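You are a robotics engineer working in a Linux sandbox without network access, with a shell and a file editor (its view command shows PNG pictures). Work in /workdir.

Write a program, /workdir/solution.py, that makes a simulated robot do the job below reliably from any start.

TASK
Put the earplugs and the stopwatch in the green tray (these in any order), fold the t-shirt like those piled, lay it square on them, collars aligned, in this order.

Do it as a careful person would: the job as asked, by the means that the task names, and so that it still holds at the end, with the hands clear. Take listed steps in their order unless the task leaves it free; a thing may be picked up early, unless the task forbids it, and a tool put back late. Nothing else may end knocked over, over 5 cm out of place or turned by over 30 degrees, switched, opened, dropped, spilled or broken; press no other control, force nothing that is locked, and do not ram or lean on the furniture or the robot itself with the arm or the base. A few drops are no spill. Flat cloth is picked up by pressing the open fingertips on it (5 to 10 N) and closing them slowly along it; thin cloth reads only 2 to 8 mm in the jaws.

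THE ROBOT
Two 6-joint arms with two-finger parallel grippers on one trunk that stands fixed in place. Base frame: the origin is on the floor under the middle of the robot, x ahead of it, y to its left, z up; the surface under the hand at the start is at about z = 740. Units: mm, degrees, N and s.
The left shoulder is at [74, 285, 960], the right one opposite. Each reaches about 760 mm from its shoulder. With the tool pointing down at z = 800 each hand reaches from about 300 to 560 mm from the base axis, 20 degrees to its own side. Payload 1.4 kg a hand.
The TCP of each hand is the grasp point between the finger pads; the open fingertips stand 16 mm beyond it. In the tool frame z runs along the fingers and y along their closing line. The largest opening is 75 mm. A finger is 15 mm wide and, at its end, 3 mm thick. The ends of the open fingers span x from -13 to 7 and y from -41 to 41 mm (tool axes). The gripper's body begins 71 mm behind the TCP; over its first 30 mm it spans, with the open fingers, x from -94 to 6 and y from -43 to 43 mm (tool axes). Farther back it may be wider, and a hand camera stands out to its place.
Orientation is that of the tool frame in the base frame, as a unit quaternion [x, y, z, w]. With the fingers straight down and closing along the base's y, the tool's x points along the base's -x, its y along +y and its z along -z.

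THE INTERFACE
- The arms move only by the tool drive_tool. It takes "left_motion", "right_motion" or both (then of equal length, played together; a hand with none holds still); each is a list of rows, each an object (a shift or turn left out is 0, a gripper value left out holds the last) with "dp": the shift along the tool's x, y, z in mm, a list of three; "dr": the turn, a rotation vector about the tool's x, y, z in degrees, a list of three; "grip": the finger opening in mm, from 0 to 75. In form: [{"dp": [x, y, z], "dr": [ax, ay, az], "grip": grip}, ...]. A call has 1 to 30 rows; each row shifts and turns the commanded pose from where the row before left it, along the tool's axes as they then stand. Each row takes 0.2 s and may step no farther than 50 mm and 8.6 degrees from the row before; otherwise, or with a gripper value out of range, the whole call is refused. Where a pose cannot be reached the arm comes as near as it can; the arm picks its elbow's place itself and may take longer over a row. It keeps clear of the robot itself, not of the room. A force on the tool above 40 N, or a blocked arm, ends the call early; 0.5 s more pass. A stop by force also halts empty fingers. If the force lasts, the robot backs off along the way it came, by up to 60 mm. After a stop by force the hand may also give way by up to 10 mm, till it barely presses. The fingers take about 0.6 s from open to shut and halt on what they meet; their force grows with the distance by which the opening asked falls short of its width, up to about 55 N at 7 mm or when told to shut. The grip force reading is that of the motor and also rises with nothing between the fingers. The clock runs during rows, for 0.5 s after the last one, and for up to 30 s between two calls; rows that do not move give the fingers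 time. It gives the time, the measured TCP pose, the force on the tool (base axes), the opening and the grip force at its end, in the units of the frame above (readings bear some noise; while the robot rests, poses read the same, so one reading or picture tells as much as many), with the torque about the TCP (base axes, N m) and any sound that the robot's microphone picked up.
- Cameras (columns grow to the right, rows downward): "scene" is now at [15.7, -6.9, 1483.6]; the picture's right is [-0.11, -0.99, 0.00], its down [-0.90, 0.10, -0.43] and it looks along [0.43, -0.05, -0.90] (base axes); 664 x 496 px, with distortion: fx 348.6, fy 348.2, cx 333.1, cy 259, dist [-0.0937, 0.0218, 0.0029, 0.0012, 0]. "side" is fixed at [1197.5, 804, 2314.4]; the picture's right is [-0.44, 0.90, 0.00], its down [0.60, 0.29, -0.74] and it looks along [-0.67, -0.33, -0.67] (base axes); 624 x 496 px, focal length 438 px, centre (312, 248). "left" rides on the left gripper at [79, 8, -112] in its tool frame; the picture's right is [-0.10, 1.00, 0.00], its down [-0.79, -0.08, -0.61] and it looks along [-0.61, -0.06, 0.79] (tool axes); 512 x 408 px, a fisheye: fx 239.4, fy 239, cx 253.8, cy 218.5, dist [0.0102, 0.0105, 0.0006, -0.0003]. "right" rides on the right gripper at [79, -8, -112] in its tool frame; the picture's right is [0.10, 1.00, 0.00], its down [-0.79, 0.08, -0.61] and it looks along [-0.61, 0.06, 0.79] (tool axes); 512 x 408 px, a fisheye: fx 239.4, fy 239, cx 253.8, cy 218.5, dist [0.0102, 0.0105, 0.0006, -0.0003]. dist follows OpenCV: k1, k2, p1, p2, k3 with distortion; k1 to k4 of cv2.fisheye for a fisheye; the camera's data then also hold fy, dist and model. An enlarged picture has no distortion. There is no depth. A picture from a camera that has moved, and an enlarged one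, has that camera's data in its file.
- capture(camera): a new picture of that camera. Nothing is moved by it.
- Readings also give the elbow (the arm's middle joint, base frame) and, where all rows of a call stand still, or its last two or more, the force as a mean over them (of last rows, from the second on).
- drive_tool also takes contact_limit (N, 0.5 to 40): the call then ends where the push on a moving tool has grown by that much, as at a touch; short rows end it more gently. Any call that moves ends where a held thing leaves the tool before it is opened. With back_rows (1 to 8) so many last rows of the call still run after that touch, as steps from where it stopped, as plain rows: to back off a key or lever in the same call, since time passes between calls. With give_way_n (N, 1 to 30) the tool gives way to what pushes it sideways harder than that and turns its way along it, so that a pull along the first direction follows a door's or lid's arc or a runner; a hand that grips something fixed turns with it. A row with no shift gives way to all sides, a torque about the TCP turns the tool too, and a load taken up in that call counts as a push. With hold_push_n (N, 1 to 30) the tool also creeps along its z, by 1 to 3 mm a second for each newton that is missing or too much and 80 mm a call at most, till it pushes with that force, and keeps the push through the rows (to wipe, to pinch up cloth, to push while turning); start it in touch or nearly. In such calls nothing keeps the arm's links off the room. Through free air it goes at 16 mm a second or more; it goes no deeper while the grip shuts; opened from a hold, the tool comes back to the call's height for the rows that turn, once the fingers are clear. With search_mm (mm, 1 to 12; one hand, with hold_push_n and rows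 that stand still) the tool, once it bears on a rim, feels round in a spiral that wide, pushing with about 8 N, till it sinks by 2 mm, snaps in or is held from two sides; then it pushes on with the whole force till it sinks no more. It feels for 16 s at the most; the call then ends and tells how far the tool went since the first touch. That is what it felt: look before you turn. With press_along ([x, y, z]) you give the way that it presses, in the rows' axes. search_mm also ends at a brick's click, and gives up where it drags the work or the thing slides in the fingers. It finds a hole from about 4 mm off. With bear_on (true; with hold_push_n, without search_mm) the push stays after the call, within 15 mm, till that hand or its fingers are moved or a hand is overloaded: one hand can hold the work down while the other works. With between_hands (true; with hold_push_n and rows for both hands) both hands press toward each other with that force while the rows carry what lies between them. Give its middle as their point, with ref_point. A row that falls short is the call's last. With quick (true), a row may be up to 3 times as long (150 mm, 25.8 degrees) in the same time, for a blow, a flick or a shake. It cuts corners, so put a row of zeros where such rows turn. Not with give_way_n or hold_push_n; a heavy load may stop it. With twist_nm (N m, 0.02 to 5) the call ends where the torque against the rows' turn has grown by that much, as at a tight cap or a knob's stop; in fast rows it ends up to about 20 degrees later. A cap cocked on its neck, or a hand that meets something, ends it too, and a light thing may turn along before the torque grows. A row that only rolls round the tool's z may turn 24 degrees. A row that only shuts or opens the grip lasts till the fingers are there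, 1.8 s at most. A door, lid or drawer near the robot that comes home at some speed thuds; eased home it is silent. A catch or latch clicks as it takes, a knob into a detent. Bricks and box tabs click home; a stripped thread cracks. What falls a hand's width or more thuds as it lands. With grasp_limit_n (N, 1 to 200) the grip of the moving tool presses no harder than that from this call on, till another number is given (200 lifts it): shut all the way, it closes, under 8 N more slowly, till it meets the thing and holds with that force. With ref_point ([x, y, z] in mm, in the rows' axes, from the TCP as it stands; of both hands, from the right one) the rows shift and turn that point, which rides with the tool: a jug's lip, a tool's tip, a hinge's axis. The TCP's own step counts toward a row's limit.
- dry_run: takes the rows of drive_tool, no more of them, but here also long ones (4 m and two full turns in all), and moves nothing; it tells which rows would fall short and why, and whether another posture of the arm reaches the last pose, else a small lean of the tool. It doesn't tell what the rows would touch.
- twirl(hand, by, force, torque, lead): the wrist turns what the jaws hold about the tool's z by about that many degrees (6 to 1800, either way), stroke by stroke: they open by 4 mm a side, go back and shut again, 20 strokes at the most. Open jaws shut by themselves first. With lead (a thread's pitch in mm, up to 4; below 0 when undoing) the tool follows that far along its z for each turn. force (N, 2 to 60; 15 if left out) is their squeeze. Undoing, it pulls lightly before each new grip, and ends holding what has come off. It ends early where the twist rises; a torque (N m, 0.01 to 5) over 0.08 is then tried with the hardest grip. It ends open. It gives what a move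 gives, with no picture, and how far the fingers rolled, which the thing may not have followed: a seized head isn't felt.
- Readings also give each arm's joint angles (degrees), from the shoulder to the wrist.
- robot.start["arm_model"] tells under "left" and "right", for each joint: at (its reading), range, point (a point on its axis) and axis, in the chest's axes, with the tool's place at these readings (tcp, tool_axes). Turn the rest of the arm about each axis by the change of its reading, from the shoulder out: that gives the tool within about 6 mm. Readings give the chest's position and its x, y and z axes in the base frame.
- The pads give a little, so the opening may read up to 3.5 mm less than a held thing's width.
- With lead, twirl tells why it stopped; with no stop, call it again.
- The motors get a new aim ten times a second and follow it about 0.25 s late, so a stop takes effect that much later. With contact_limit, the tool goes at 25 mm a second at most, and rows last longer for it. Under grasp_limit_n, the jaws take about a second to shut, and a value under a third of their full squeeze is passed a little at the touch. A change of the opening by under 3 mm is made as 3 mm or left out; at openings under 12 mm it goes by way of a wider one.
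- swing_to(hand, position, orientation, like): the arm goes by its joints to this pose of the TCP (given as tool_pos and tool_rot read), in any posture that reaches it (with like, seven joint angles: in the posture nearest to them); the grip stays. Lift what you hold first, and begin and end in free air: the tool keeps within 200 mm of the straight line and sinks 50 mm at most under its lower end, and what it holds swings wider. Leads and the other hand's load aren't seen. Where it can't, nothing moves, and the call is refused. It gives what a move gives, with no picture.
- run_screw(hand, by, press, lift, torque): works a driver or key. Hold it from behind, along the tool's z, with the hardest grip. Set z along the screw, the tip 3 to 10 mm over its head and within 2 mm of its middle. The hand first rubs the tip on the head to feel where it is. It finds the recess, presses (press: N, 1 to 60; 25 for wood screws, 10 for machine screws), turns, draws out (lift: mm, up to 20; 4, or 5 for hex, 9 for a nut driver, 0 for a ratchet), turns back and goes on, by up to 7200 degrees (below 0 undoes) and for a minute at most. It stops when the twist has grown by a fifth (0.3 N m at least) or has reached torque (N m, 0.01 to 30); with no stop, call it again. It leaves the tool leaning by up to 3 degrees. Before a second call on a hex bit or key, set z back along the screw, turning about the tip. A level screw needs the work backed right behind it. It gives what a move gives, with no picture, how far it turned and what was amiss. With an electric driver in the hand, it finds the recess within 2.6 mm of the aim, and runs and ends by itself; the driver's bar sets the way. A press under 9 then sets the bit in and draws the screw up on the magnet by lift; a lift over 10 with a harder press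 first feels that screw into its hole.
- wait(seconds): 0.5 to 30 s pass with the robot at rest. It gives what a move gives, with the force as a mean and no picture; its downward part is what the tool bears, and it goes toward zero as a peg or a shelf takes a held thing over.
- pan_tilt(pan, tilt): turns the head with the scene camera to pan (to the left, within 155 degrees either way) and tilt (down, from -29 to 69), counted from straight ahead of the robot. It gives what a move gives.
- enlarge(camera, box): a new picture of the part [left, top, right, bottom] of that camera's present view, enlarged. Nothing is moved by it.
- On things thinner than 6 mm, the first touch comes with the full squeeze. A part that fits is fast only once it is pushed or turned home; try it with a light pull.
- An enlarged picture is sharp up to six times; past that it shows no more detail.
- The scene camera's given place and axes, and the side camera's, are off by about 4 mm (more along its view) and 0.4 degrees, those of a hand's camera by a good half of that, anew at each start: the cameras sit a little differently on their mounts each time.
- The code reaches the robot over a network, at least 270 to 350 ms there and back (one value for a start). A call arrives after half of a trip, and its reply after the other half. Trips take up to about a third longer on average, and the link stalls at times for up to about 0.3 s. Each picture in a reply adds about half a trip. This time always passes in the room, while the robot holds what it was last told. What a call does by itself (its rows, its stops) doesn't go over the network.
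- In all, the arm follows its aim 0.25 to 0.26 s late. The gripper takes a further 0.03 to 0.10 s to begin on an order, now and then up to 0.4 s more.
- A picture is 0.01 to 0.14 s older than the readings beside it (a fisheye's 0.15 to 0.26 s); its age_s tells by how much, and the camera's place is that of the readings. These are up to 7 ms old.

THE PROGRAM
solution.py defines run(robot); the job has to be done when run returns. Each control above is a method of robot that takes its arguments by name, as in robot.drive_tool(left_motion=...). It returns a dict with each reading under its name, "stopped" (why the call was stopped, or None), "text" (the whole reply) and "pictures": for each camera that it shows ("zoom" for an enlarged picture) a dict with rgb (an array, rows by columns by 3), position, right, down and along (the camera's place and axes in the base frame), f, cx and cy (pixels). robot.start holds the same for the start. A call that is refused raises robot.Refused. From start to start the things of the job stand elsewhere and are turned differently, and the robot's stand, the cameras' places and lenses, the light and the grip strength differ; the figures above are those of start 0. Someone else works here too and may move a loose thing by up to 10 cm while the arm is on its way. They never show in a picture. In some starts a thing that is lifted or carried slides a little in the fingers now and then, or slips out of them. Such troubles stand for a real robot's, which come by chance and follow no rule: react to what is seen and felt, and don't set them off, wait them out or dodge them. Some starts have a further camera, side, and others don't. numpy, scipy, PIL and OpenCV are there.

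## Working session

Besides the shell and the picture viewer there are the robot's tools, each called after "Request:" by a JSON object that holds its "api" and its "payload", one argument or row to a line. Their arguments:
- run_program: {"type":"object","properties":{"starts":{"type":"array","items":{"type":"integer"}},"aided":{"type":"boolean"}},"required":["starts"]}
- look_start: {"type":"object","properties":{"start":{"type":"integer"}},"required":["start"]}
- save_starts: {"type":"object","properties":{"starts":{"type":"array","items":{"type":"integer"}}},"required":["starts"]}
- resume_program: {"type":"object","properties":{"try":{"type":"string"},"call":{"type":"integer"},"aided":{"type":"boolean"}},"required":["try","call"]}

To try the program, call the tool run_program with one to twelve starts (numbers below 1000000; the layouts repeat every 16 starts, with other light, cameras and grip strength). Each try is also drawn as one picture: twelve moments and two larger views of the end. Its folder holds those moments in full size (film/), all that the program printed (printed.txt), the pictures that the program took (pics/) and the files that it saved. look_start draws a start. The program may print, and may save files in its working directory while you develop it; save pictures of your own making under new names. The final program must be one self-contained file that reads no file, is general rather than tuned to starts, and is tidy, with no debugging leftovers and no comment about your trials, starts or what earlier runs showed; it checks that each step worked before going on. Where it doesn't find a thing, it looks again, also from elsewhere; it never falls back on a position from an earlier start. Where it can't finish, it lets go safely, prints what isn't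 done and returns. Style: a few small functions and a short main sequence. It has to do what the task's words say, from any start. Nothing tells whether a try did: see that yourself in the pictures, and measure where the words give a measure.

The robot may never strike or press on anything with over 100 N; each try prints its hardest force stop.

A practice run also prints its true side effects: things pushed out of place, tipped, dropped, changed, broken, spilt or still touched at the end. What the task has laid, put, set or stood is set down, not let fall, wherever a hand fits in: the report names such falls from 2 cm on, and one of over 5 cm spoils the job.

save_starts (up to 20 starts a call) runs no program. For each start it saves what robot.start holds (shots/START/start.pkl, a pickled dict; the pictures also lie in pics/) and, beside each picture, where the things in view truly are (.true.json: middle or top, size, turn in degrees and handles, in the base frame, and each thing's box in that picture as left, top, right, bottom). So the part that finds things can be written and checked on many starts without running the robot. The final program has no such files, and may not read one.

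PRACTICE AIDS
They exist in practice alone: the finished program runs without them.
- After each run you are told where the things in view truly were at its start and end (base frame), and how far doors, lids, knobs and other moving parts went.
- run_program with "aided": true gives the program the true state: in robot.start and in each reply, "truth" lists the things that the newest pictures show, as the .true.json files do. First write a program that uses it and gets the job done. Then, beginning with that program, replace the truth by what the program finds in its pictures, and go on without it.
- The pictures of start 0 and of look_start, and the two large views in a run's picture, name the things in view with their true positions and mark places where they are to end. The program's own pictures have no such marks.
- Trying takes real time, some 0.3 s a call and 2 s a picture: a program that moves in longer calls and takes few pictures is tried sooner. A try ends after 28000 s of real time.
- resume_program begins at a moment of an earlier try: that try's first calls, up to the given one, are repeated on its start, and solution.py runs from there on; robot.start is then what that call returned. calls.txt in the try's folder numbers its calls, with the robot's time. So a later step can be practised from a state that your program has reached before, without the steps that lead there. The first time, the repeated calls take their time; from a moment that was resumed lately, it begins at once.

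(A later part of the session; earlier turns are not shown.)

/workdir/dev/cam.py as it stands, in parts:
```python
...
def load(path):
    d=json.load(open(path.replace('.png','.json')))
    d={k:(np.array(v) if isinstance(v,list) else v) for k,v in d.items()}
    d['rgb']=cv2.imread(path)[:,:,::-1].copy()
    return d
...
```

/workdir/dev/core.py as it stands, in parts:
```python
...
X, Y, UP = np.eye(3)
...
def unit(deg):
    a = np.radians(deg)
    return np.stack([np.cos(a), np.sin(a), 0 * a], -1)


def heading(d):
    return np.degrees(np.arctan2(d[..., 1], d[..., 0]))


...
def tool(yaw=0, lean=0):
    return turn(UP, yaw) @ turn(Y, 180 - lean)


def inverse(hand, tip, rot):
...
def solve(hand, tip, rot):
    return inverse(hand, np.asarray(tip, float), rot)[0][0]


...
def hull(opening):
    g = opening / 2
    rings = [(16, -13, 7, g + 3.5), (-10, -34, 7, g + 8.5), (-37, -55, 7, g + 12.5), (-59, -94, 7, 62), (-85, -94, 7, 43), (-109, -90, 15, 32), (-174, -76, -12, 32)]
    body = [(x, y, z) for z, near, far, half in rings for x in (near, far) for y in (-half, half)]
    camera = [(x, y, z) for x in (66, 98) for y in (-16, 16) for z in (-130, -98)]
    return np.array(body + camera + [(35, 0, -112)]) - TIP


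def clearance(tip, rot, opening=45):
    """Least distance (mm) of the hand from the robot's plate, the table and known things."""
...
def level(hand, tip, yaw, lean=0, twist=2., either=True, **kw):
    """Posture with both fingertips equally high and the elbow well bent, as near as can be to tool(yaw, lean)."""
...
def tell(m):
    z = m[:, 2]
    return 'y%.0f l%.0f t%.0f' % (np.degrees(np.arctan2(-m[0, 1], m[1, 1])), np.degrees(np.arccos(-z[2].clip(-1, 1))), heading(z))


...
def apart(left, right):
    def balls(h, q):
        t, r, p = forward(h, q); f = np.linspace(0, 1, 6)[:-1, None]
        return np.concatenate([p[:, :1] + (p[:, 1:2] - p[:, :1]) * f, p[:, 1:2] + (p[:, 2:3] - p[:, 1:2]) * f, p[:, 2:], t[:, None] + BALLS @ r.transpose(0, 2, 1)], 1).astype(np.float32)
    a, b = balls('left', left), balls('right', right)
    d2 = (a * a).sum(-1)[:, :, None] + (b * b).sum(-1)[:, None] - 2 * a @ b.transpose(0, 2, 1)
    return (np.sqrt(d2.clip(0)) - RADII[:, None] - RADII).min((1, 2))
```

```bash
cd /workdir; cat dev/see.py; cat dev/e7.py
```

```text
from scipy.ndimage import map_coordinates
from scipy.optimize import least_squares

GRID = np.stack(np.meshgrid(np.arange(140., 860, 1.5), np.arange(-700., 700, 1.5), indexing='ij'), -1)


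def plan(pic, z):
    """The picture's colours at the places of GRID on the level z."""
    uv = project(pic, np.dstack([GRID, np.full(GRID.shape[:2], z)])).astype(np.float32)
    return cv2.remap(cv2.GaussianBlur(pic['rgb'], (0, 0), .6), uv[..., 0], uv[..., 1], cv2.INTER_LINEAR).astype(np.float32)


def patches(mask, least=0):
    n, label, stats, _ = cv2.connectedComponentsWithStats(mask.astype(np.uint8), connectivity=4)
    return [label == i for i in np.argsort(-stats[:, 4]) if i and stats[i, 4] * 2.25 >= least]


def filled(mask):
    from scipy.ndimage import binary_fill_holes
    return binary_fill_holes(mask)


def disc(radius):
    return cv2.getStructuringElement(cv2.MORPH_ELLIPSE, (2 * radius + 1,) * 2)


def shirt_mask(pic):
    return filled(cv2.morphologyEx(patches(blue(plan(pic, 744)))[0].astype(np.uint8), cv2.MORPH_CLOSE, disc(4)))


def rays(pic, uv):
    p = (uv - [pic['cx'], pic['cy']]) / [pic['f'], pic['fy']]
    seen = t = np.linalg.norm(p, axis=1) + 1e-9
    for _ in range(6):
        t = seen / np.polyval(np.r_[pic['dist'][::-1], 1], t * t)
    return np.c_[p * (np.sin(t) / seen)[:, None], np.cos(t)] @ np.array([pic['right'], pic['down'], pic['along']])


def hand_error(pic, tip, mask):
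    """Shift and turn of the true hand against its reading, from the shirt's outline in the hand's picture."""
    rgb = cv2.GaussianBlur(pic['rgb'], (0, 0), .8).astype(np.float32)
    cloth = cv2.morphologyEx(blue(rgb).astype(np.uint8), cv2.MORPH_CLOSE, disc(6))
    red = rgb[..., 0]
    bare = (cloth == 0) & (red > .5 * np.percentile(red[cloth == 0], 85))
    rim = (cloth > cv2.erode(cloth, disc(1))) & (cv2.dilate(bare.astype(np.uint8), disc(3)) > 0)
    d = rays(pic, np.argwhere(rim)[:, ::-1].astype(float))
    m = mask.astype(np.uint8)
    field = 1.5 * cv2.GaussianBlur(cv2.distanceTransform(1 - m, cv2.DIST_L2, 5) - cv2.distanceTransform(m, cv2.DIST_L2, 5), (0, 0), 1).astype(float)

    def landing(e):
        r = turn(e[3:])
        eye, ray = tip + e[:3] + r @ (pic['position'] - tip), d @ r.T
        far = (744 - eye[2]) / np.minimum(ray[:, 2], -.05)
        p = eye[:2] + far[:, None] * ray[:, :2]
        return p, map_coordinates(field, ((p - GRID[0, 0]) / 1.5).T, order=1, mode='nearest'), far

    p, off, far = landing(np.zeros(6))
    keep = (far < 520) & (d[:, 2] < -.3) & (p[:, 0] > 205) & (np.abs(off) < 15 + .12 * far)
    d, weight = d[keep], 240 * np.sqrt(-d[keep, 2]) / far[keep]
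    if len(d) < 60:
        return None
    e, spread = np.zeros(6), np.array([7, 7, 6, 3, 3, 3])
    for scale in (12, 8, 5, 3, 2, 2, 1.5, 1.5, 1.5):
        miss = landing(e)[1] * weight
        slope = np.stack([landing(e + step)[1] * weight - miss for step in np.eye(6) * .2], 1) / .2
        trust = .1 / (scale ** 2 + miss ** 2) / (1 + (miss / scale / 3) ** 2)
        info = slope.T * trust @ slope + np.diag(1. / spread ** 2)
        e = e - np.linalg.solve(info, slope.T @ (trust * miss) + e / spread ** 2)
    return e, len(d), (np.abs(landing(e)[1] * weight) < 2).mean(), np.sqrt(np.diag(np.linalg.inv(info))), landing(e)[0]


def at_z(p, z=CLOTH):
    return np.array([p[0], p[1], z])


def look(robot, pic):
    return shirt_mask(zoom(robot, pic, 'scene', (170, -400, 740), (790, 420, 740)))


def flat_frame(mask):
    pts = GRID[mask]
    v = Y
    for _ in range(3):
        u = np.cross(v, UP)
        left, right = (extreme(pts, .26 * u + s * v) for s in (1, -1))
        v = unit(heading(left - right))
    u = np.cross(v, UP)
    return at_z((left + right) / 2), u, v, np.linalg.norm(left - right) / 2


def edge(mask, u, v, lo=.06, hi=.88):
    """Line fitted to the outline on the side v: a point, its direction and the worst stray."""
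    pts = GRID[mask]
    a, b = pts @ u[:2], pts @ v[:2]
    cuts = a.min() + np.linspace(lo, hi, 30) * np.ptp(a)
    side = np.array([b[np.abs(a - c) < 2].max() for c in cuts])
    k = np.polyfit(cuts, side, 1)
    d = u + k[0] * v
    return at_z(u * cuts.mean() + v * side.mean()), d / np.linalg.norm(d), np.abs(side - np.polyval(k, cuts)).max()


def rim(mask, u, v, along):
    """The outline's point on the side v, that far along u."""
    pts = GRID[mask]
    return at_z(u * along + v * (pts[np.abs(pts @ u[:2] - along) < 8] @ v[:2]).max())


def path(a, tips, ends=None, step=35, opening=45):
    """Stations that lead each hand's fingertips along its points, turning evenly to the end posture."""
    st = [{'step': step} for _ in next(iter(tips.values()))]
    for h, pts in tips.items():
        rot, q, lead = a.pose(h)[1], a.joints(h), 0
        end = near(h, pts[-1], (ends or {}).get(h, rot), other=st[-1].get('left'), opening=opening)
        for i, p in enumerate(pts):
            was, q = q, solve(h, p, near(h, p, between(rot, end, (i + 1) / len(pts)), other=st[i].get('left'), opening=opening))
            lead = np.clip(lead + 2 * (q - was), -PLAY, PLAY)
            st[i][h] = q + lead
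    if len(tips) == 2:
        least = min(apart(s['left'], s['right'])[0] for s in st)
        if least < 45: print('apart', round(least), end=' ')
    return st


def register(robot, a, h, mask):
    r = hand_error(robot.capture(camera=h)['pictures'][h], a.pose(h)[0], mask)
    if r is None or r[2] < .6:
        print('REG', r and round(r[2], 2), end=' ')
    return r[0] if r else np.zeros(6)


def pinch(robot, a, mask, spots, rots, opening, force=7):
    hands = list(spots)
    high = {}
    for h in hands:
        high[h] = solve(h, spots[h] + UP * 90, near(h, spots[h] + UP * 90, rots[h], other=high.get('left')))
    a.travel(high, grip=opening)
    err = {h: register(robot, a, h, mask) for h in hands}
    touch = {h: spots[h] - err[h][:3] + UP * (1 + 9 * np.hypot(*rots[h][:2, 2])) for h in hands}
    above = lambda h, z: solve(h, touch[h] + UP * z, turn(-.7 * err[h][3:]) @ rots[h])
    a.go({**{h: above(h, 18) for h in hands}, 'step': 30}, tag='hover')
    a.go({**{h: a.steered(h, above(h, 10)) for h in hands}, 'rows': 2}, tag='low')
    low = {h: (a.pose(h)[0] - touch[h]).round() for h in hands}
    land = {h: a.steered(h, above(h, min(-1, low[h][2] - 4))) for h in hands}
    a.go({**land, 'rows': 2}, {**{h: land[h] + pressing(h, above(h, 0), force) - above(h, 0) for h in hands}, 'rows': 2}, tag='press')
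    for h in hands:
        print(h[0], tell(rots[h]), 'e', *err[h][:3].round().astype(int), 'low', *low[h].astype(int), 'at', *(a.pose(h)[0] - touch[h]).round().astype(int), 'F', round(a.last[h + '_force'][2]), end=' | ')
        robot.capture(camera=h)
    a.go(*[{**{h: a.aim[h] for h in hands}, 'grip': g} for g in np.linspace(opening, 0, 4)[1:]], tag='close')
    print('gap', *[a.gap(h) for h in hands])
    return {h: err[h][:3] for h in hands}


def release(robot, a, tips, opening=35, away=0 * UP):
    hands = list(tips)
    print('end', *[(tell(a.pose(h)[1]), *(a.pose(h)[0] - tips[h][-1]).round().astype(int).tolist(), a.gap(h)) for h in hands])
    for h in hands:
        robot.capture(camera=h)
    poses = {h: a.pose(h) for h in hands}
    a.go({**{h: a.aim[h] for h in hands}, 'grip': opening, 'rows': 2},
         *path(a, {h: [p + UP * 25, p + away + UP * 90] for h, (p, r) in poses.items()}, opening=opening), {h: solve(h, *PARK[h]) for h in hands}, tag='away')


def arc(start, end, height, n=8):
    t = np.radians(np.linspace(0, 180, n + 1)[1:])[:, None]
    return start + (end - start) * (1 - np.cos(t)) / 2 + UP * height * np.sin(t)


def fold_flap(robot, a, mask, bite, du, high, opening=40):
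    o, u, v, span = flat_frame(mask)
    out = unit(heading(v) + 28)
    spot = o + v * span + np.cross(UP, out) * 24 - out * (bite - opening / 2)
    err = pinch(robot, a, mask, {'left': spot}, {'left': level('left', spot, heading(out) - 90)}, opening)['left']
    held = spot - out * opening / 2
    d = (held - o) @ v - 105
    tips = {'left': arc(spot, held - v * (2 * d - 5) + u * du + UP * 18, high * d - 9) - err}
    a.go(*path(a, tips, {'left': turn(UP, -45) @ a.pose('left')[1]}), tag='flap')
    release(robot, a, tips)


def turn_over(robot, a, mask, pic, tray_edge, far, close, bite, height, roll, opening=40):
    p, u, stray = edge(mask, X, Y)
    v = np.cross(UP, u)
    top = (GRID[mask] @ u[:2]).max()
    print('edge', *p[:2].round(), round(heading(u), 1), round(stray))
    spots = {h: rim(mask, u, v, top - 510 + w) - v * (bite - opening / 2) for h, w in (('left', far), ('right', close))}
    rots = {'left': level('left', spots['left'], heading(u))}
    rots['right'] = level('right', spots['right'], heading(u), other=solve('left', spots['left'], rots['left']))
    err = pinch(robot, a, mask, spots, rots, opening)
    pull = min(tray_edge - 45, 270) - max(s[1] for s in spots.values()) + bite
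    tips = {}
    for h, s in spots.items():
        held = s + v * ((p - s) @ v - bite)
        lead = [s + UP * 15] + [held + UP * 40 + v * pull * f for f in (.33, .67, 1)]
        end = lead[-1] - v * (2 * (212 - bite) + 8 - 10) - UP * 24
        over = [lead[-1] + (end - lead[-1]) * f + UP * (height - 28) * k for f, k in zip((.1, .25, .42, .58, .75, .9, 1), (.35, .75, 1, 1, .65, .28, 0))]
        tips[h] = np.r_[lead, over] - err[h] + u * (4 if h == 'left' else -4)
    print('pull', round(pull), end=' ')
    a.go(*path(a, tips, {'right': turn(u, roll) @ rots['right']}), tag='page')
    zoom(robot, pic, 'scene', (170, -400, 740), (790, 420, 740))
    release(robot, a, tips)


def lay(robot, a, mask, pile, opening, inset, taut):
    (pl, ul, sl), (pr, ur, sr) = edge(mask, X, Y), edge(mask, X, -Y)
    u = unit(heading(ul + ur)); v = np.cross(UP, u)
    along = GRID[mask] @ u[:2]
    print('strip', round((pl - pr) @ v), round(heading(ul), 1), round(heading(ur), 1), round(sl), round(sr), 'len', round(np.ptp(along)))
    sides = {'left': 1, 'right': -1}
    spots = {h: rim(mask, u, s * v, along.max() - 254) - s * v * inset for h, s in sides.items()}
    rots = {'left': level('left', spots['left'], heading(u) - 90, 40, twist=4, either=False), 'right': level('right', spots['right'], heading(u) - 90, -20, twist=4, either=False)}
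    half = np.linalg.norm(spots['left'] - spots['right']) / 2 + taut
    start = (spots['left'] + spots['right']) / 2
    pu = unit(pile['yaw'] + 90); pv = np.cross(UP, pu)
    hang = 255 - opening / 2
    end = at_z(pile['centre'], 781 + 18) + pu * (122 + 4 - hang)
    end += pu * max(0, 188 + half * abs(pv[0]) - end[0])
    def within(c, w):
        d = (c + w * half - BASE['left']) * [1, 1, 0]
        return c - pu * max(0, np.linalg.norm(d) - 750) / .45
    far = end + pu * (hang + 10) + UP * hang
    up = [(start + UP * z, v) for z in (20, 90, 160, 230, far[2] + 15 - CLOTH)]
    over = [(up[-1][0] + (within(far, pv) - up[-1][0]) * f, unit(heading(v) + (heading(pv) - heading(v)) * f)) for f in (.25, .5, .75, 1)]
    down = [(within(end + pu * (hang - 5) * f + UP * (hang - 35) * f, pv), pv) for f in np.linspace(1, 0, 6)]
    err = pinch(robot, a, mask, spots, rots, opening)
    tips = lambda way: {h: np.array([c + s * w * half for c, w in way]) - err[h] for h, s in sides.items()}
    ends = {h: turn(UP, heading(pv) - heading(v)) @ rots[h] for h in HANDS}
    a.go(*path(a, tips(up), None, 40), tag='lift')
    robot.enlarge(camera='scene', box=[200, 40, 470, 320])
    a.go(*path(a, tips(over), ends, 40), {'rows': 1}, tag='carry')
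    print('over', *[(tell(a.pose(h)[1]), *(a.pose(h)[0] - tips(over)[h][-1]).round().astype(int).tolist(), a.gap(h)) for h in HANDS])
    robot.enlarge(camera='scene', box=[380, 20, 660, 320])
    a.go(*path(a, tips(down), ends, 25, 30), tag='lay')
    release(robot, a, tips(down), 28, X * 25)


def survey(robot, a, mask):
    o = flat_frame(mask)[0]
    for h, s in (('left', 1), ('right', -1)):
        for dx, dy, yaw, lean in ((-150, 100, 0, 0), (0, 60, -30, 20), (60, -120, -45, 55), (-100, 0, -90, 50)):
            p = o + [dx, s * dy, 90]
            a.travel({h: solve(h, p, near(h, p, tool(s * yaw, lean)))})
            robot.capture(camera=h)
        a.travel({h: solve(h, *PARK[h])})


def run(robot):
    a = Arms(robot)
    k = PANS.index(robot.start['head pan, tilt'][0])
    pile = truth_of(robot.start, 'folded blue t-shirt')
    OBSTACLES.append((np.array(pile['centre'][:2]), np.array([130, 120]), 785))
    flap, page, last = {
        0: ((24, 0, .45), (400, 90, 22, 140, 0), (40, 16, 4)),
        2: ((32, 0, .6), (410, 90, 22, 110, 30), (50, 20, 8)),
        13: ((24, 8, .6), (400, 80, 26, 140, 30), (40, 20, 8)),
        14: ((32, -8, .45), (410, 80, 18, 170, 0), (50, 16, 4)),
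        4: ((24, -8, .6), (410, 90, 22, 140, 30), (40, 16, 8)),
        7: ((32, 8, .45), (420, 70, 22, 110, 0), (50, 20, 4)),
        12: ((24, 0, .6), (400, 100, 18, 140, 0), (40, 24, 4)),
        5: ((32, 0, .45), (400, 70, 26, 170, 30), (50, 16, 8)),
        9: ((24, 8, .45), (420, 90, 22, 140, 0), (40, 20, 4)),
        3: ((32, 0, .6), (420, 90, 18, 110, 30), (60, 20, 8)),
        6: ((24, 0, .45), (420, 100, 26, 170, 0), (40, 12, 8)),
        15: ((32, -8, .6), (410, 80, 22, 140, 30), (50, 20, 12))}[k]
    for h in HANDS:
        a.swing(h, *PARK[h])
    robot.pan_tilt(pan=0, tilt=62)
    pic = robot.capture(camera='scene')['pictures']['scene']
    mask = look(robot, pic)
    if k in (0, 4, 5, 9, 6, 13):
        survey(robot, a, mask)
    tray_edge = flat_frame(mask)[0][1] - 5 + 330
    fold_flap(robot, a, mask, *flap)
    turn_over(robot, a, look(robot, pic), pic, tray_edge, *page)
    lay(robot, a, look(robot, pic), pile, *last)
    c = np.array(pile['centre'])
    zoom(robot, pic, 'scene', c - [170, 170, 30], c + [170, 170, 30])
```

```bash
cd /workdir; cat dev/table.py dev/tops.py dev/mont.py dev/fake2.py dev/fake.py; python3 dev/table.py; ls runs | head -80; cat shots/0/pics/000_scene.true.json | head -c 3500
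```

```text
import json,numpy as np,glob,pickle
L=np.array([60,300.]);R=np.array([60,-300.])
def things(i):
    T={}
    for c in ('scene','side','left','right'):
        try: t=json.load(open(f'/workdir/shots/{i}/pics/000_{c}.true.json'))['things']
        except Exception: continue
        for x in t:
            n=x['name']
            if n.startswith('folded'): n='pile' if x['centre'][2]>760 else 'pile2'
            T.setdefault(n,x)
    return T
if __name__=='__main__':
  for i in range(16):
    T=things(i); p=T['pile']; a=np.radians(p['yaw']+90); u=np.array([np.cos(a),np.sin(a)]); v=np.array([-u[1],u[0]]); c=np.array(p['centre'][:2])
    fl=c+u*122+v*100; nl=c-u*122+v*100; nr=c-u*122-v*100
    s=pickle.load(open(f'/workdir/shots/{i}/start.pkl','rb'))
    f=lambda n:(T[n]['centre'][:2],int(np.linalg.norm(T[n]['centre'][:2]-R)),T[n]['yaw']) if n in T else None
    print(i,'yc',T['blue t-shirt']['centre'][:2],'pile',c,round(p['yaw']+90),'FL r',int(np.linalg.norm(fl-L)),'NL',nl.round(),'NR',nr.round(),'jar',f('earplugs'),'watch',f('stopwatch'),'side' in s['pictures'],s['head pan, tilt'][0], s['chest position'])
"""plan views of scene zooms: python3 tops.py RUN starts... [-k idx,idx] """
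import sys,glob,cv2,numpy as np
sys.path.insert(0,'/workdir/dev')
from cam import load,project
from table import things
def view(f,i,size=400,box=(150,760,-305,305),lines=True,z=744):
    T=things(i%16); c=np.array(T['blue t-shirt']['own_corners']); o=(c[0]+c[1])/2; v=(c[1]-c[0])*[1,1,0]; v/=np.linalg.norm(v); u=np.cross(v,[0,0,1.])
    yc=T['blue t-shirt']['centre'][1]; s=(box[1]-box[0])/size
    X,Y=np.meshgrid(np.arange(box[1],box[0],-s),np.arange(box[3],box[2],-s)+yc,indexing='ij')
    pic=load(f); uv=project(pic,np.stack([X,Y,0*X+z],-1)).astype(np.float32)
    im=cv2.remap(cv2.GaussianBlur(pic['rgb'],(0,0),.6),uv[...,0],uv[...,1],cv2.INTER_LINEAR)[:,:,::-1]
    im=np.clip((im/255.)**.8*270,0,255).astype(np.uint8).copy()
    if lines:
        for sg in (1,-1):
            for a in range(0,500,16):
                p=o+u*a+v*105*sg; cv2.circle(im,(int((box[3]+yc-p[1])/s),int((box[1]-p[0])/s)),1,(0,0,255),-1)
    cv2.putText(im,f.split('/')[-3][4:]+' '+f.split('/')[-1][:3],(3,12),0,.45,(0,0,200)); return im
def tile(ims,cols,out='/workdir/view/a.png'):
    h=max(i.shape[0] for i in ims);w=max(i.shape[1] for i in ims)
    ims=[cv2.copyMakeBorder(i,0,h-i.shape[0],0,w-i.shape[1],0) for i in ims]; ims+= [ims[0]*0]*(-len(ims)%cols)
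    cv2.imwrite(out,np.vstack([np.hstack(ims[k:k+cols]) for k in range(0,len(ims),cols)]))
if __name__=='__main__':
    run,cols,size,idx=sys.argv[1],int(sys.argv[2]),int(sys.argv[3]),[int(x) for x in sys.argv[4].split(',')]
    ims=[]
    for s in sys.argv[5:]:
        fs=sorted(glob.glob(f'/workdir/runs/{run}_start{s}/pics/*_zoom.png'))
        ims+=[view(fs[k],int(s),size) for k in idx if -len(fs)<=k<len(fs)]
    tile(ims,cols)
import sys,cv2,numpy as np
def mont(files,out,cols=3,w=560):
    ims=[]
    for f in files:
        i=cv2.imread(f) if isinstance(f,str) else f
        i=cv2.resize(i,(w,int(w*i.shape[0]/i.shape[1])),interpolation=cv2.INTER_AREA if w<i.shape[1] else cv2.INTER_CUBIC)
        if isinstance(f,str): cv2.putText(i,f.split('/')[-3][:12]+' '+f.split('/')[-1][:-4],(4,14),0,0.5,(0,0,255),1)
        ims.append(i)
    h=max(i.shape[0] for i in ims)
    ims=[np.pad(i,((0,h-i.shape[0]),(0,0),(0,0))) for i in ims]
    while len(ims)%cols: ims.append(np.zeros_like(ims[0]))
    cv2.imwrite(out,np.vstack([np.hstack(ims[k:k+cols]) for k in range(0,len(ims),cols)]))
if __name__=='__main__':
    mont(sys.argv[3:],'/workdir/view/a.png',int(sys.argv[1]),int(sys.argv[2]))
"""fake run with synthetic masks"""
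import sys,importlib.util,numpy as np,cv2
sys.path.insert(0,'/workdir/dev')
from fake import Fake
from table import things
sp=importlib.util.spec_from_file_location('sol','/workdir/solution.py');m=importlib.util.module_from_spec(sp);sp.loader.exec_module(m)
def poly(i,pts,shift=0):
    c=np.array(things(i)['blue t-shirt']['own_corners']); o=(c[0]+c[1])[:2]/2; v=(c[1]-c[0])[:2]; v/=np.linalg.norm(v); u=np.array([v[1],-v[0]])
    P=np.array([o+u*a+v*(b+shift) for a,b in pts]); im=np.zeros(m.GRID.shape[:2],np.uint8)
    cv2.fillPoly(im,[((P-m.GRID[0,0])/1.5)[:,::-1].round().astype(np.int32)],1); return im>0
half=[(0,182),(300,178),(297,228),(386,275),(465,150),(510,55)]; cut=[(0,105),(487,105),(510,55)]
mir=lambda h:[(a,-b) for a,b in h[::-1]]
for i in map(int,sys.argv[1:]):
    print('==',i); f=Fake(i); m.OBSTACLES.clear(); m.LOG.clear(); n=[0]
    def look(*a):
        n[0]+=1
        if n[0]==1: return poly(i,half+[(484,0)]+mir(half))
        if n[0]==2: return poly(i,cut+[(484,0)]+mir(half))
        y=m.forward('left',[l for l in m.LOG if l['tag']=='page' and l['h']=='left'][-1]['q'])[0][0][1]
        return poly(i,cut+[(484,0)]+mir(cut),y-20+105-things(i)['blue t-shirt']['centre'][1])
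    m.look=look; m.hand_error=lambda *a:None
    m.run(f); print('T',round(f.r['time_s']))
"""Kinematic stand-in for the robot, to catch crashes before a real try."""
import sys,pickle,json,numpy as np,importlib.util
from scipy.spatial.transform import Rotation as Rot
class Fake:
    class Refused(Exception): pass
    def __init__(s,i):
        s.start=pickle.load(open(f'/workdir/shots/{i}/start.pkl','rb'))
        s.start['truth']=sum([json.load(open(f'/workdir/shots/{i}/pics/000_{c}.true.json'))['things'] for c in s.start['pictures']],[])
        s.r=dict(s.start); s.r['text']=''
    def drive_tool(s,**k):
        s.r=dict(s.r)
        for h in ('left','right'):
            rows=k.get(h+'_motion')
            if not rows: continue
            assert len(rows)<=30
            p=np.array(s.r[h+'_tool_pos']);R=Rot.from_quat(s.r[h+'_tool_rot'])
            for r in rows:
                dp=r.get('dp',[0,0,0]);dr=r.get('dr',[0,0,0])
                assert np.linalg.norm(dp)<=50 and (np.linalg.norm(dr)<=8.6 or (abs(dr[0])+abs(dr[1])<1e-6 and abs(dr[2])<=24)),r
                p=p+R.apply(dp);R=R*Rot.from_rotvec(dr,degrees=True)
                if 'grip' in r: assert 0<=r['grip']<=75; s.r[h+'_finger_gap']=max(r['grip'],4)
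            s.r[h+'_tool_pos']=p.tolist();s.r[h+'_tool_rot']=R.as_quat().tolist(); n=len(rows)
        s.r['time_s']+=.85+.2*n
        return s.r
    def swing_to(s,hand,position,orientation,like=None):
        s.r=dict(s.r); s.r[hand+'_tool_pos']=position; s.r[hand+'_tool_rot']=orientation; return s.r
    def pan_tilt(s,**k): return s.r
    def wait(s,**k): return s.r
    def dry_run(s,**k): return s.r
    def capture(s,camera): return dict(s.r,pictures=s.start['pictures'])
    def enlarge(s,camera,box): return dict(s.r,pictures={'zoom':s.start['pictures'][camera]})
if __name__=='__main__':
    sp=importlib.util.spec_from_file_location('sol','/workdir/solution.py');m=importlib.util.module_from_spec(sp);sp.loader.exec_module(m)
    for i in sys.argv[1:]:
        print('==',i); f=Fake(int(i)); m.run(f); print('T',f.r['time_s'])
0 yc [444.0, -70.0] pile [ 303. -453.] 1 FL r 745 NL [ 179. -355.] NR [ 183. -555.] jar ([576.0, -532.0], 565, -110.0) watch ([500.0, -392.0], 449, 13.0) True -6.4 [0.1, -0.0, 960.2]
1 yc [444.0, 80.0] pile [ 321. -303.] -7 FL r 651 NL [ 212. -189.] NR [ 188. -387.] jar ([564.0, -327.0], 504, 26.0) watch ([549.0, -232.0], 493, 89.0) True 8.4 [-0.0, -0.1, 960.0]
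2 yc [444.0, -70.0] pile [ 316. -426.] -8 FL r 753 NL [ 209. -310.] NR [ 181. -508.] jar ([679.0, -493.0], 648, -138.0) watch ([545.0, -482.0], 518, -63.0) True -4.6 [-0.1, 0.1, 960.1]
3 yc [444.0, 80.0] pile [ 308. -247.] -2 FL r 585 NL [ 190. -143.] NR [ 183. -343.] jar ([624.0, -451.0], 583, -145.0) watch ([536.0, -267.0], 477, 127.0) True 3.4 [-0.0, -0.0, 959.9]
4 yc [444.0, -20.0] pile [ 306. -377.] 5 FL r 670 NL [ 176. -288.] NR [ 193. -487.] jar ([573.0, -492.0], 547, 88.0) watch ([549.0, -407.0], 500, 6.0) True -3.8 [-0.1, 0.0, 960.0]
5 yc [494.0, -20.0] pile [ 360. -378.] -5 FL r 729 NL [ 247. -268.] NR [ 230. -467.] jar ([577.0, -360.0], 520, -34.0) watch ([571.0, -466.0], 537, -107.0) True -7.3 [-0.0, -0.1, 960.1]
6 yc [444.0, 80.0] pile [ 312. -266.] 2 FL r 592 NL [ 187. -170.] NR [ 194. -370.] jar ([702.0, -249.0], 644, -159.0) watch ([543.0, -313.0], 483, -127.0) True 1.7 [-0.0, 0.3, 960.1]
7 yc [444.0, -20.0] pile [ 303. -379.] 10 FL r 657 NL [ 165. -302.] NR [ 200. -499.] jar ([561.0, -399.0], 510, 136.0) watch ([697.0, -322.0], 637, 90.0) True 8.2 [-0.1, -0.1, 960.1]
8 yc [444.0, 80.0] pile [ 291. -253.] 5 FL r 560 NL [ 161. -164.] NR [ 178. -363.] jar ([699.0, -217.0], 644, 91.0) watch ([505.0, -251.0], 447, -76.0) True 16.3 [-0.1, 0.2, 960.0]
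9 yc [444.0, 80.0] pile [ 307. -261.] 6 FL r 574 NL [ 175. -174.] NR [ 196. -373.] jar ([708.0, -242.0], 650, -101.0) watch ([533.0, -452.0], 496, 119.0) True 11.7 [-0.2, -0.1, 960.0]
10 yc [444.0, 80.0] pile [ 302. -283.] -1 FL r 607 NL [ 182. -181.] NR [ 178. -381.] jar ([759.0, -222.0], 703, 80.0) watch ([518.0, -434.0], 477, -42.0) True 4.4 [0.1, -0.0, 960.0]
11 yc [494.0, 80.0] pile [ 347. -315.] -6 FL r 674 NL [ 236. -203.] NR [ 215. -402.] jar ([555.0, -331.0], 495, -1.0) watch ([561.0, -462.0], 526, 17.0) True 1.9 [0.0, 0.2, 960.0]
12 yc [444.0, -20.0] pile [ 297. -413.] -4 FL r 721 NL [ 182. -305.] NR [ 168. -504.] jar ([708.0, -354.0], 650, -62.0) watch ([534.0, -364.0], 478, -90.0) True -2.1 [-0.1, 0.2, 960.0]
13 yc [444.0, -70.0] pile [ 327. -453.] -1 FL r 762 NL [ 207. -351.] NR [ 203. -551.] jar ([772.0, -371.0], 715, 26.0) watch ([550.0, -468.0], 518, -4.0) True -4.3 [0.1, 0.1, 960.0]
14 yc [444.0, -70.0] pile [ 300. -392.] 0 FL r 693 NL [ 178. -292.] NR [ 178. -492.] jar ([535.0, -560.0], 541, 6.0) watch ([537.0, -395.0], 486, -138.0) True -9.1 [0.1, -0.1, 959.9]
15 yc [444.0, 80.0] pile [ 335. -284.] -17 FL r 672 NL [ 248. -153.] NR [ 189. -344.] jar ([689.0, -348.0], 630, 107.0) watch ([464.0, -489.0], 446, 71.0) True -2.3 [0.0, -0.0, 960.0]
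002_start4
003_start0
003_start15
003_start2
003_start9
004_start0
004_start15
004_start2
004_start9
005_start0
005_start1
005_start10
005_start11
005_start12
005_start13
005_start15
005_start2
005_start3
005_start5
005_start7
005_start8
006_start0
006_start10
006_start12
006_start13
006_start14
006_start2
006_start4
006_start6
006_start7
006_start9
007_start0
007_start12
007_start13
007_start14
007_start15
007_start2
007_start3
007_start4
007_start5
007_start6
007_start7
007_start9
008_start0
008_start12
008_start13
008_start14
008_start15
008_start2
008_start3
008_start4
008_start5
008_start6
008_start7
008_start9
{"time_s": 0.0, "things": [{"name": "earplugs", "centre": [576.0, -532.0, 762.0], "size": [49.0, 49.0, 44.0], "yaw": -110.0, "tilt": 0, "foot_top_z": [740.0, 784.0], "box": [506, 157, 515, 171]}, {"name": "odds tray", "top": [505.0, 320.0, 744.0], "size": [174.0, 114.0], "yaw": 0.0}, {"name": "stopwatch", "centre": [500.0, -392.0, 750.0], "size": [50.0, 66.0, 20.0], "yaw": 13.0, "tilt": 0, "foot_top_z": [740.0, 760.0], "box": [444, 187, 476, 210]}, {"name": "blue t-shirt", "centre": [444.0, -70.0, 742.0], "corners": [[561.0, 209.0, 743.0], [178.0, 103.0, 742.0], [191.0, -261.0, 742.0], [580.0, -340.0, 743.0]], "top_z": 747.0, "own_corners": [[191.0, -261.0, 742.0], [178.0, 103.0, 742.0], [561.0, 209.0, 743.0], [580.0, -340.0, 743.0]], "lies_open": 1.0, "neck": [668.0, -62.0, 742.0], "box": [225, 155, 439, 341]}, {"name": "folded blue t-shirt", "centre": [303.0, -453.0, 771.0], "size": [215.0, 244.0, 21.0], "yaw": -89.0, "tilt": 0, "foot_top_z": [761.0, 781.0], "box": [457, 216, 558, 312]}, {"name": "folded blue t-shirt", "centre": [312.0, -460.0, 750.0], "size": [215.0, 244.0, 21.0], "yaw": -91.0, "tilt": 0, "foot_top_z": [738.0, 762.0], "box": [457, 237, 488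, 310]}, {"name": "green tray", "centre": [505.0, 320.0, 757.0], "size": [180.0, 120.0, 35.0], "yaw": 0.0, "tilt": 0, "foot_top_z": [740.0, 775.0], "box": [151, 203, 208, 259]}]}
```

View /workdir/start0/pics/000_scene.png

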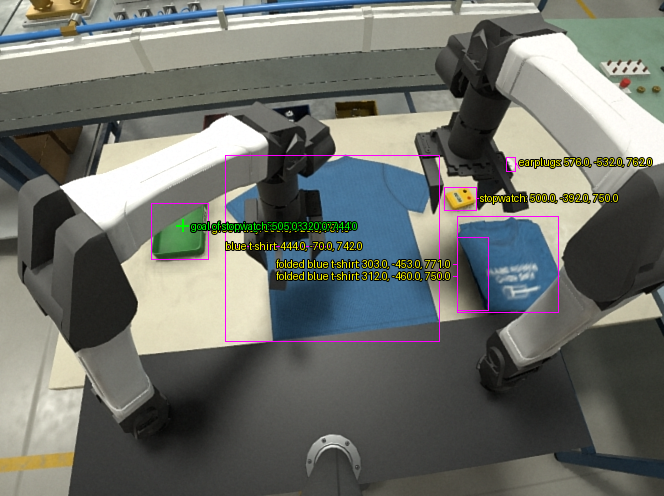

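View /workdir/start0/pics/000_side.png

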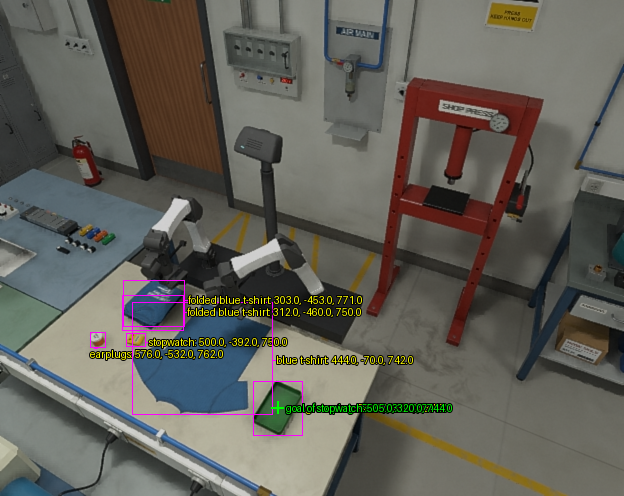

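```bash
cd /workdir; python3 - <<'E'
import json,glob
t0=None
for d in sorted(glob.glob('runs/008_*')):
    L=json.load(open(d+'/log.json'))
    t0=t0 or L[0]['wall']
    print(d, round(L[0]['wall']-t0), round(L[-1]['wall']-t0), 'sim',L[0]['t'],L[-1]['t'], len(glob.glob(d+'/pics/*.png')))
L=json.load(open('runs/008_start7/log.json'))
p=L[0]
for l in L[1:]:
    if l['t']!=p['t']: print(l['tag'],round(l['t']-p['t'],1),round(l['wall']-p['wall'],1),end=' | ')
    p=l
E
ls runs/008_start7 runs/008_start7/pics runs/008_start7/film; cat runs/008_start7/printed.txt
```

```text
runs/008_start0 0 1405 sim 10.6 144.7 35
runs/008_start12 42 1414 sim 9.3 120.5 27
runs/008_start13 45 1428 sim 10.2 153.8 35
runs/008_start14 43 1256 sim 9.9 112.6 27
runs/008_start15 -3 1425 sim 8.7 109.5 27
runs/008_start2 -1 1484 sim 9.8 106.1 27
runs/008_start3 44 1367 sim 9.0 114.7 27
runs/008_start4 0 1462 sim 10.1 151.4 35
runs/008_start5 37 1287 sim 9.9 148.9 35
runs/008_start6 -3 1477 sim 9.1 150.9 35
runs/008_start7 35 497 sim 9.6 59.6 18
runs/008_start9 -8 1411 sim 9.1 150.4 35
hover 2.0 3.8 | low 1.2 3.8 | press 1.6 27.5 | close 7.2 84.9 | flap 3.9 57.1 | away 7.6 60.4 | travel 7.8 8.2 | hover 2.6 10.0 | low 1.3 14.4 | press 1.6 20.2 | close 7.7 90.3 | page 2.2 28.5 | away 3.3 52.4 | runs/008_start7:
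calls.txt
film
film.png
log.json
pics
printed.txt
solution.py

runs/008_start7/film:
00_0s.png
01_5s.png
02_12s.png
03_12s.png
04_22s.png
05_33s.png
06_41s.png
07_46s.png
08_54s.png
09_54s.png
10_60s.png
11_60s.png

runs/008_start7/pics:
000_left.json
000_left.png
000_right.json
000_right.png
000_scene.json
000_scene.png
000_side.json
000_side.png
004_scene.json
004_scene.png
005_zoom.json
005_zoom.png
007_left.json
007_left.png
012_left.json
012_left.png
016_left.json
016_left.png
019_zoom.json
019_zoom.png
022_left.json
022_left.png
023_right.json
023_right.png
028_left.json
028_left.png
029_right.json
029_right.png
033_zoom.json
033_zoom.png
034_left.json
034_left.png
035_right.json
035_right.png
038_zoom.json
038_zoom.png
l y30 l12 t30 e -1 3 8 low 3 0 11 at 5 0 3 F 10 | gap 4.4
end ('y-16 l28 t-28', -3, 1, 2, 4.1)
edge 423.0 90.0 -0.5 5
STOP press None ["right hand out of reach, approached as far as the arm can: row 4 (row 4: the arm would meet the robot's body; short by 6.0 mm and 1.0 degrees)"]
l y-5 l32 t-5 e -2 2 8 low 0 1 7 at 5 -2 3 F 11 | r y171 l16 t171 e 3 -13 2 low 0 0 11 at 1 5 5 F 10 | gap 4.1 4.4
pull 198 STOP page None ["right hand out of reach, approached as far as the arm can: row 3 (row 3: the arm would meet the robot's body; short by 6.0 mm and 1.0 degrees)"]
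end ('y-5 l33 t-11', -8, 249, -5, 4.1) ('y167 l20 t159', 0, 222, -5, 4.1)
STOP away None ["right hand out of reach, approached as far as the arm can: row 3 (row 3: the arm would meet the robot's body; short by 15.0 mm and 1.0 degrees)"]
strip 296 -12.8 -10.9 36 134 len 226
Traceback (most recent call last):
  File "solution.py", line 572, in run
    lay(robot, a, look(robot, pic), pile, *last)
    ~~~^^^^^^^^^^^^^^^^^^^^^^^^^^^^^^^^^^^^^^^^^
  File "solution.py", line 507, in lay
    spots = {h: rim(mask, u, s * v, along.max() - 254) - s * v * inset for h, s in sides.items()}
                ~~~^^^^^^^^^^^^^^^^^^^^^^^^^^^^^^^^^^^
  File "solution.py", line 403, in rim
    return at_z(u * along + v * (pts[np.abs(pts @ u[:2] - along) < 8] @ v[:2]).max())
                                ~~~~~~~~~~~~~~~~~~~~~~~~~~~~~~~~~~~~~~~~~~~~~~~~~~^^
ValueError: zero-size array to reduction operation maximum which has no identity
```

View /workdir/runs/008_start7/film.png

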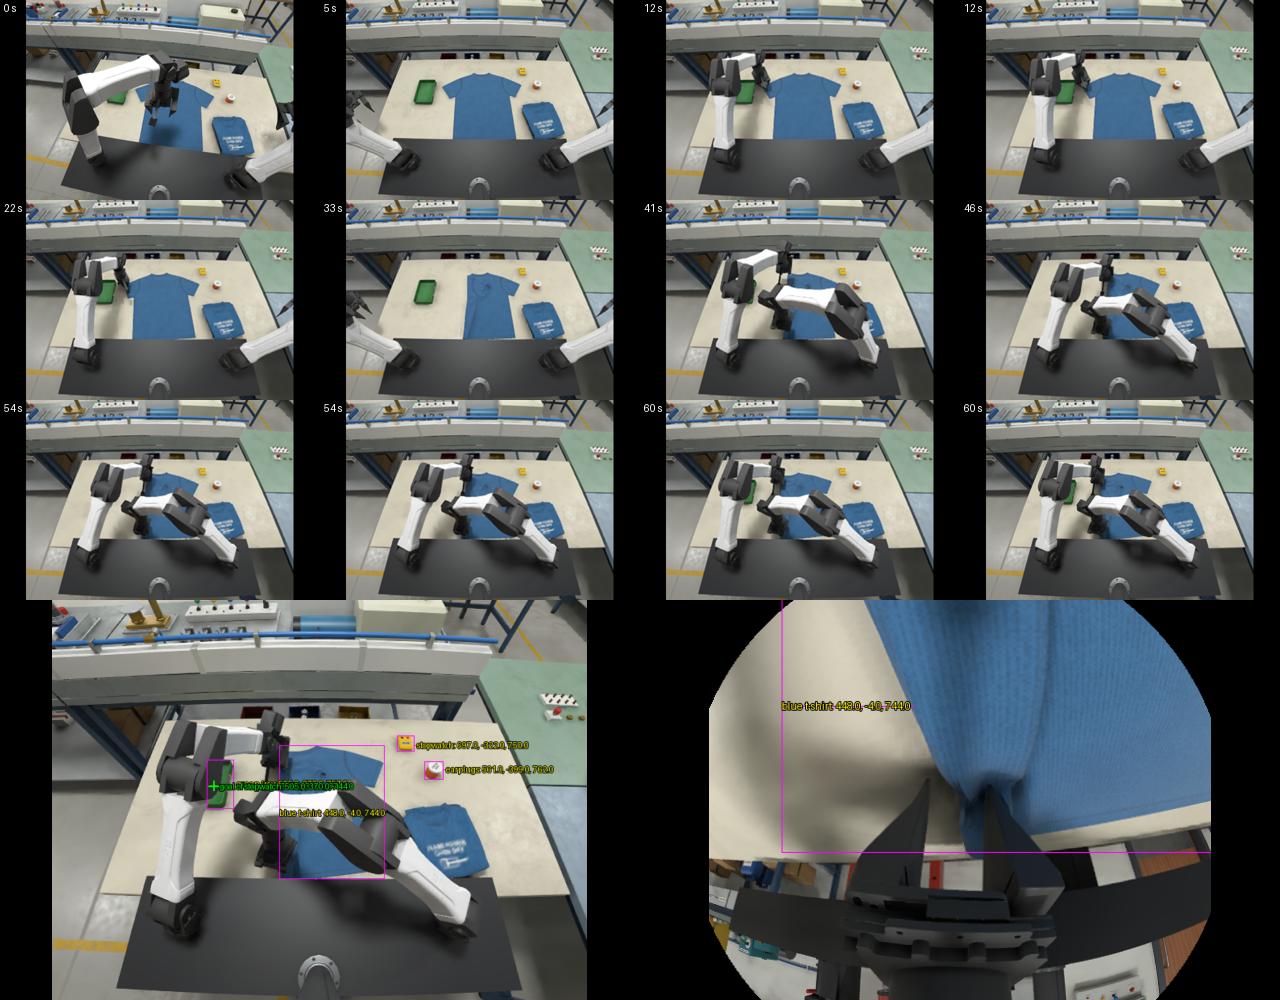

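```bash
cd /workdir; cat > /tmp/f1.py <<'E'
exec(open('/workdir/dev/core.py').read())
for yc in (-70,-20,80):
  for s in (1,-1):
    own,oth=('left','right') if s>0 else ('right','left')
    u=unit(2.); v=np.cross(UP,u); o=np.array([184.5,yc-9,742])
    out=unit(heading(s*v)+s*28)
    sp=o+u*364+s*v*262
    r1=level(own,sp,heading(out)-90); q1=solve(own,sp,r1)
    print('yc',yc,own,tell(r1),q1.round())
    for uu in (35,60):
      hp=o+u*uu+s*v*178
      res=[]
      for tw in (0,20,35,50,70,90,-20,-35,-50,-70):
        best=None
        for flip in (0,180):
          leans=np.arange(-60,61,4.)
          rots=tool(2+s*tw+flip+0*leans,leans)
          q,room=inverse(oth,hp,rots)
          cl=np.minimum(clearance(hp,rots),np.where(np.arange(len(rots))>=0,np.array([np.maximum(np.maximum((r@hull(45).T)[0]+hp[0]-164,0*r[0,0]-999),(r@hull(45).T)[2]+hp[2]-30-867).min() for r in rots]),0))
          ap=apart(**{oth:q,own:q1})
          ok=(room>4)&(cl>4)
          if ok.any():
            sc=np.where(ok,np.minimum(ap,80)-.3*np.abs(leans),-999); i=sc.argmax()
            if best is None or sc[i]>best[0]: best=(sc[i],flip,leans[i],ap[i])
        res.append('%d:%s'%(tw,'-' if best is None else 'f%d l%d ap%d'%(best[1]//180,best[2],best[3])))
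      print('   u',uu,' | '.join(res))
E
python3 /tmp/f1.py
```

```text
yc -70 left y30 l14 t30 [-13.  57.  56.  56.   9. -42.]
   u 35 0:f0 l-28 ap52 | 20:- | 35:- | 50:- | 70:- | 90:- | -20:f1 l40 ap86 | -35:f0 l-28 ap102 | -50:f0 l-24 ap128 | -70:-
   u 60 0:f0 l-16 ap65 | 20:f0 l-16 ap47 | 35:f0 l-12 ap48 | 50:f0 l-4 ap55 | 70:f0 l8 ap87 | 90:f0 l8 ap86 | -20:f0 l-16 ap73 | -35:f0 l-16 ap86 | -50:f0 l-8 ap104 | -70:f1 l36 ap126
yc -70 right y-26 l14 t-26 [-3. 58. 54. 54. -5. 22.]
   u 35 0:- | 20:- | 35:- | 50:- | 70:- | 90:- | -20:- | -35:- | -50:f1 l44 ap101 | -70:-
   u 60 0:- | 20:- | 35:- | 50:- | 70:f0 l36 ap85 | 90:f0 l32 ap83 | -20:- | -35:- | -50:f1 l40 ap95 | -70:f1 l36 ap94
yc -20 left y30 l12 t30 [ -6.  57.  57.  56.   7. -36.]
   u 35 0:- | 20:- | 35:- | 50:- | 70:- | 90:- | -20:f0 l-28 ap77 | -35:f0 l-28 ap105 | -50:f0 l-24 ap107 | -70:-
   u 60 0:- | 20:- | 35:- | 50:- | 70:f0 l16 ap88 | 90:f0 l16 ap88 | -20:f0 l-16 ap78 | -35:f0 l-16 ap90 | -50:f0 l-8 ap93 | -70:f1 l36 ap131
yc -20 right y-26 l14 t-26 [ 3. 59. 54. 55. -7. 28.]
   u 35 0:- | 20:- | 35:- | 50:- | 70:- | 90:- | -20:- | -35:f0 l-24 ap80 | -50:f1 l44 ap129 | -70:-
   u 60 0:- | 20:- | 35:- | 50:- | 70:f0 l28 ap94 | 90:f0 l24 ap80 | -20:- | -35:f0 l-16 ap81 | -50:f0 l-24 ap89 | -70:f1 l28 ap92
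yc 80 left y30 l10 t30 [  6.  58.  54.  58.   4. -24.]
   u 35 0:- | 20:- | 35:- | 50:- | 70:- | 90:- | -20:- | -35:- | -50:- | -70:-
   u 60 0:- | 20:- | 35:- | 50:- | 70:- | 90:f0 l32 ap90 | -20:- | -35:- | -50:f0 l-32 ap83 | -70:f1 l36 ap100
yc 80 right y-26 l20 t-26 [ 16.  58.  56.  51. -13.  40.]
   u 35 0:f0 l-20 ap59 | 20:- | 35:- | 50:- | 70:f0 l-8 ap28 | 90:- | -20:f0 l-24 ap78 | -35:f0 l-20 ap93 | -50:f0 l-16 ap113 | -70:-
   u 60 0:f0 l-12 ap55 | 20:f0 l-12 ap35 | 35:f0 l-8 ap38 | 50:f0 l0 ap54 | 70:f0 l12 ap89 | 90:f0 l12 ap88 | -20:f0 l-12 ap61 | -35:f1 l24 ap85 | -50:f0 l0 ap93 | -70:f1 l12 ap85
```

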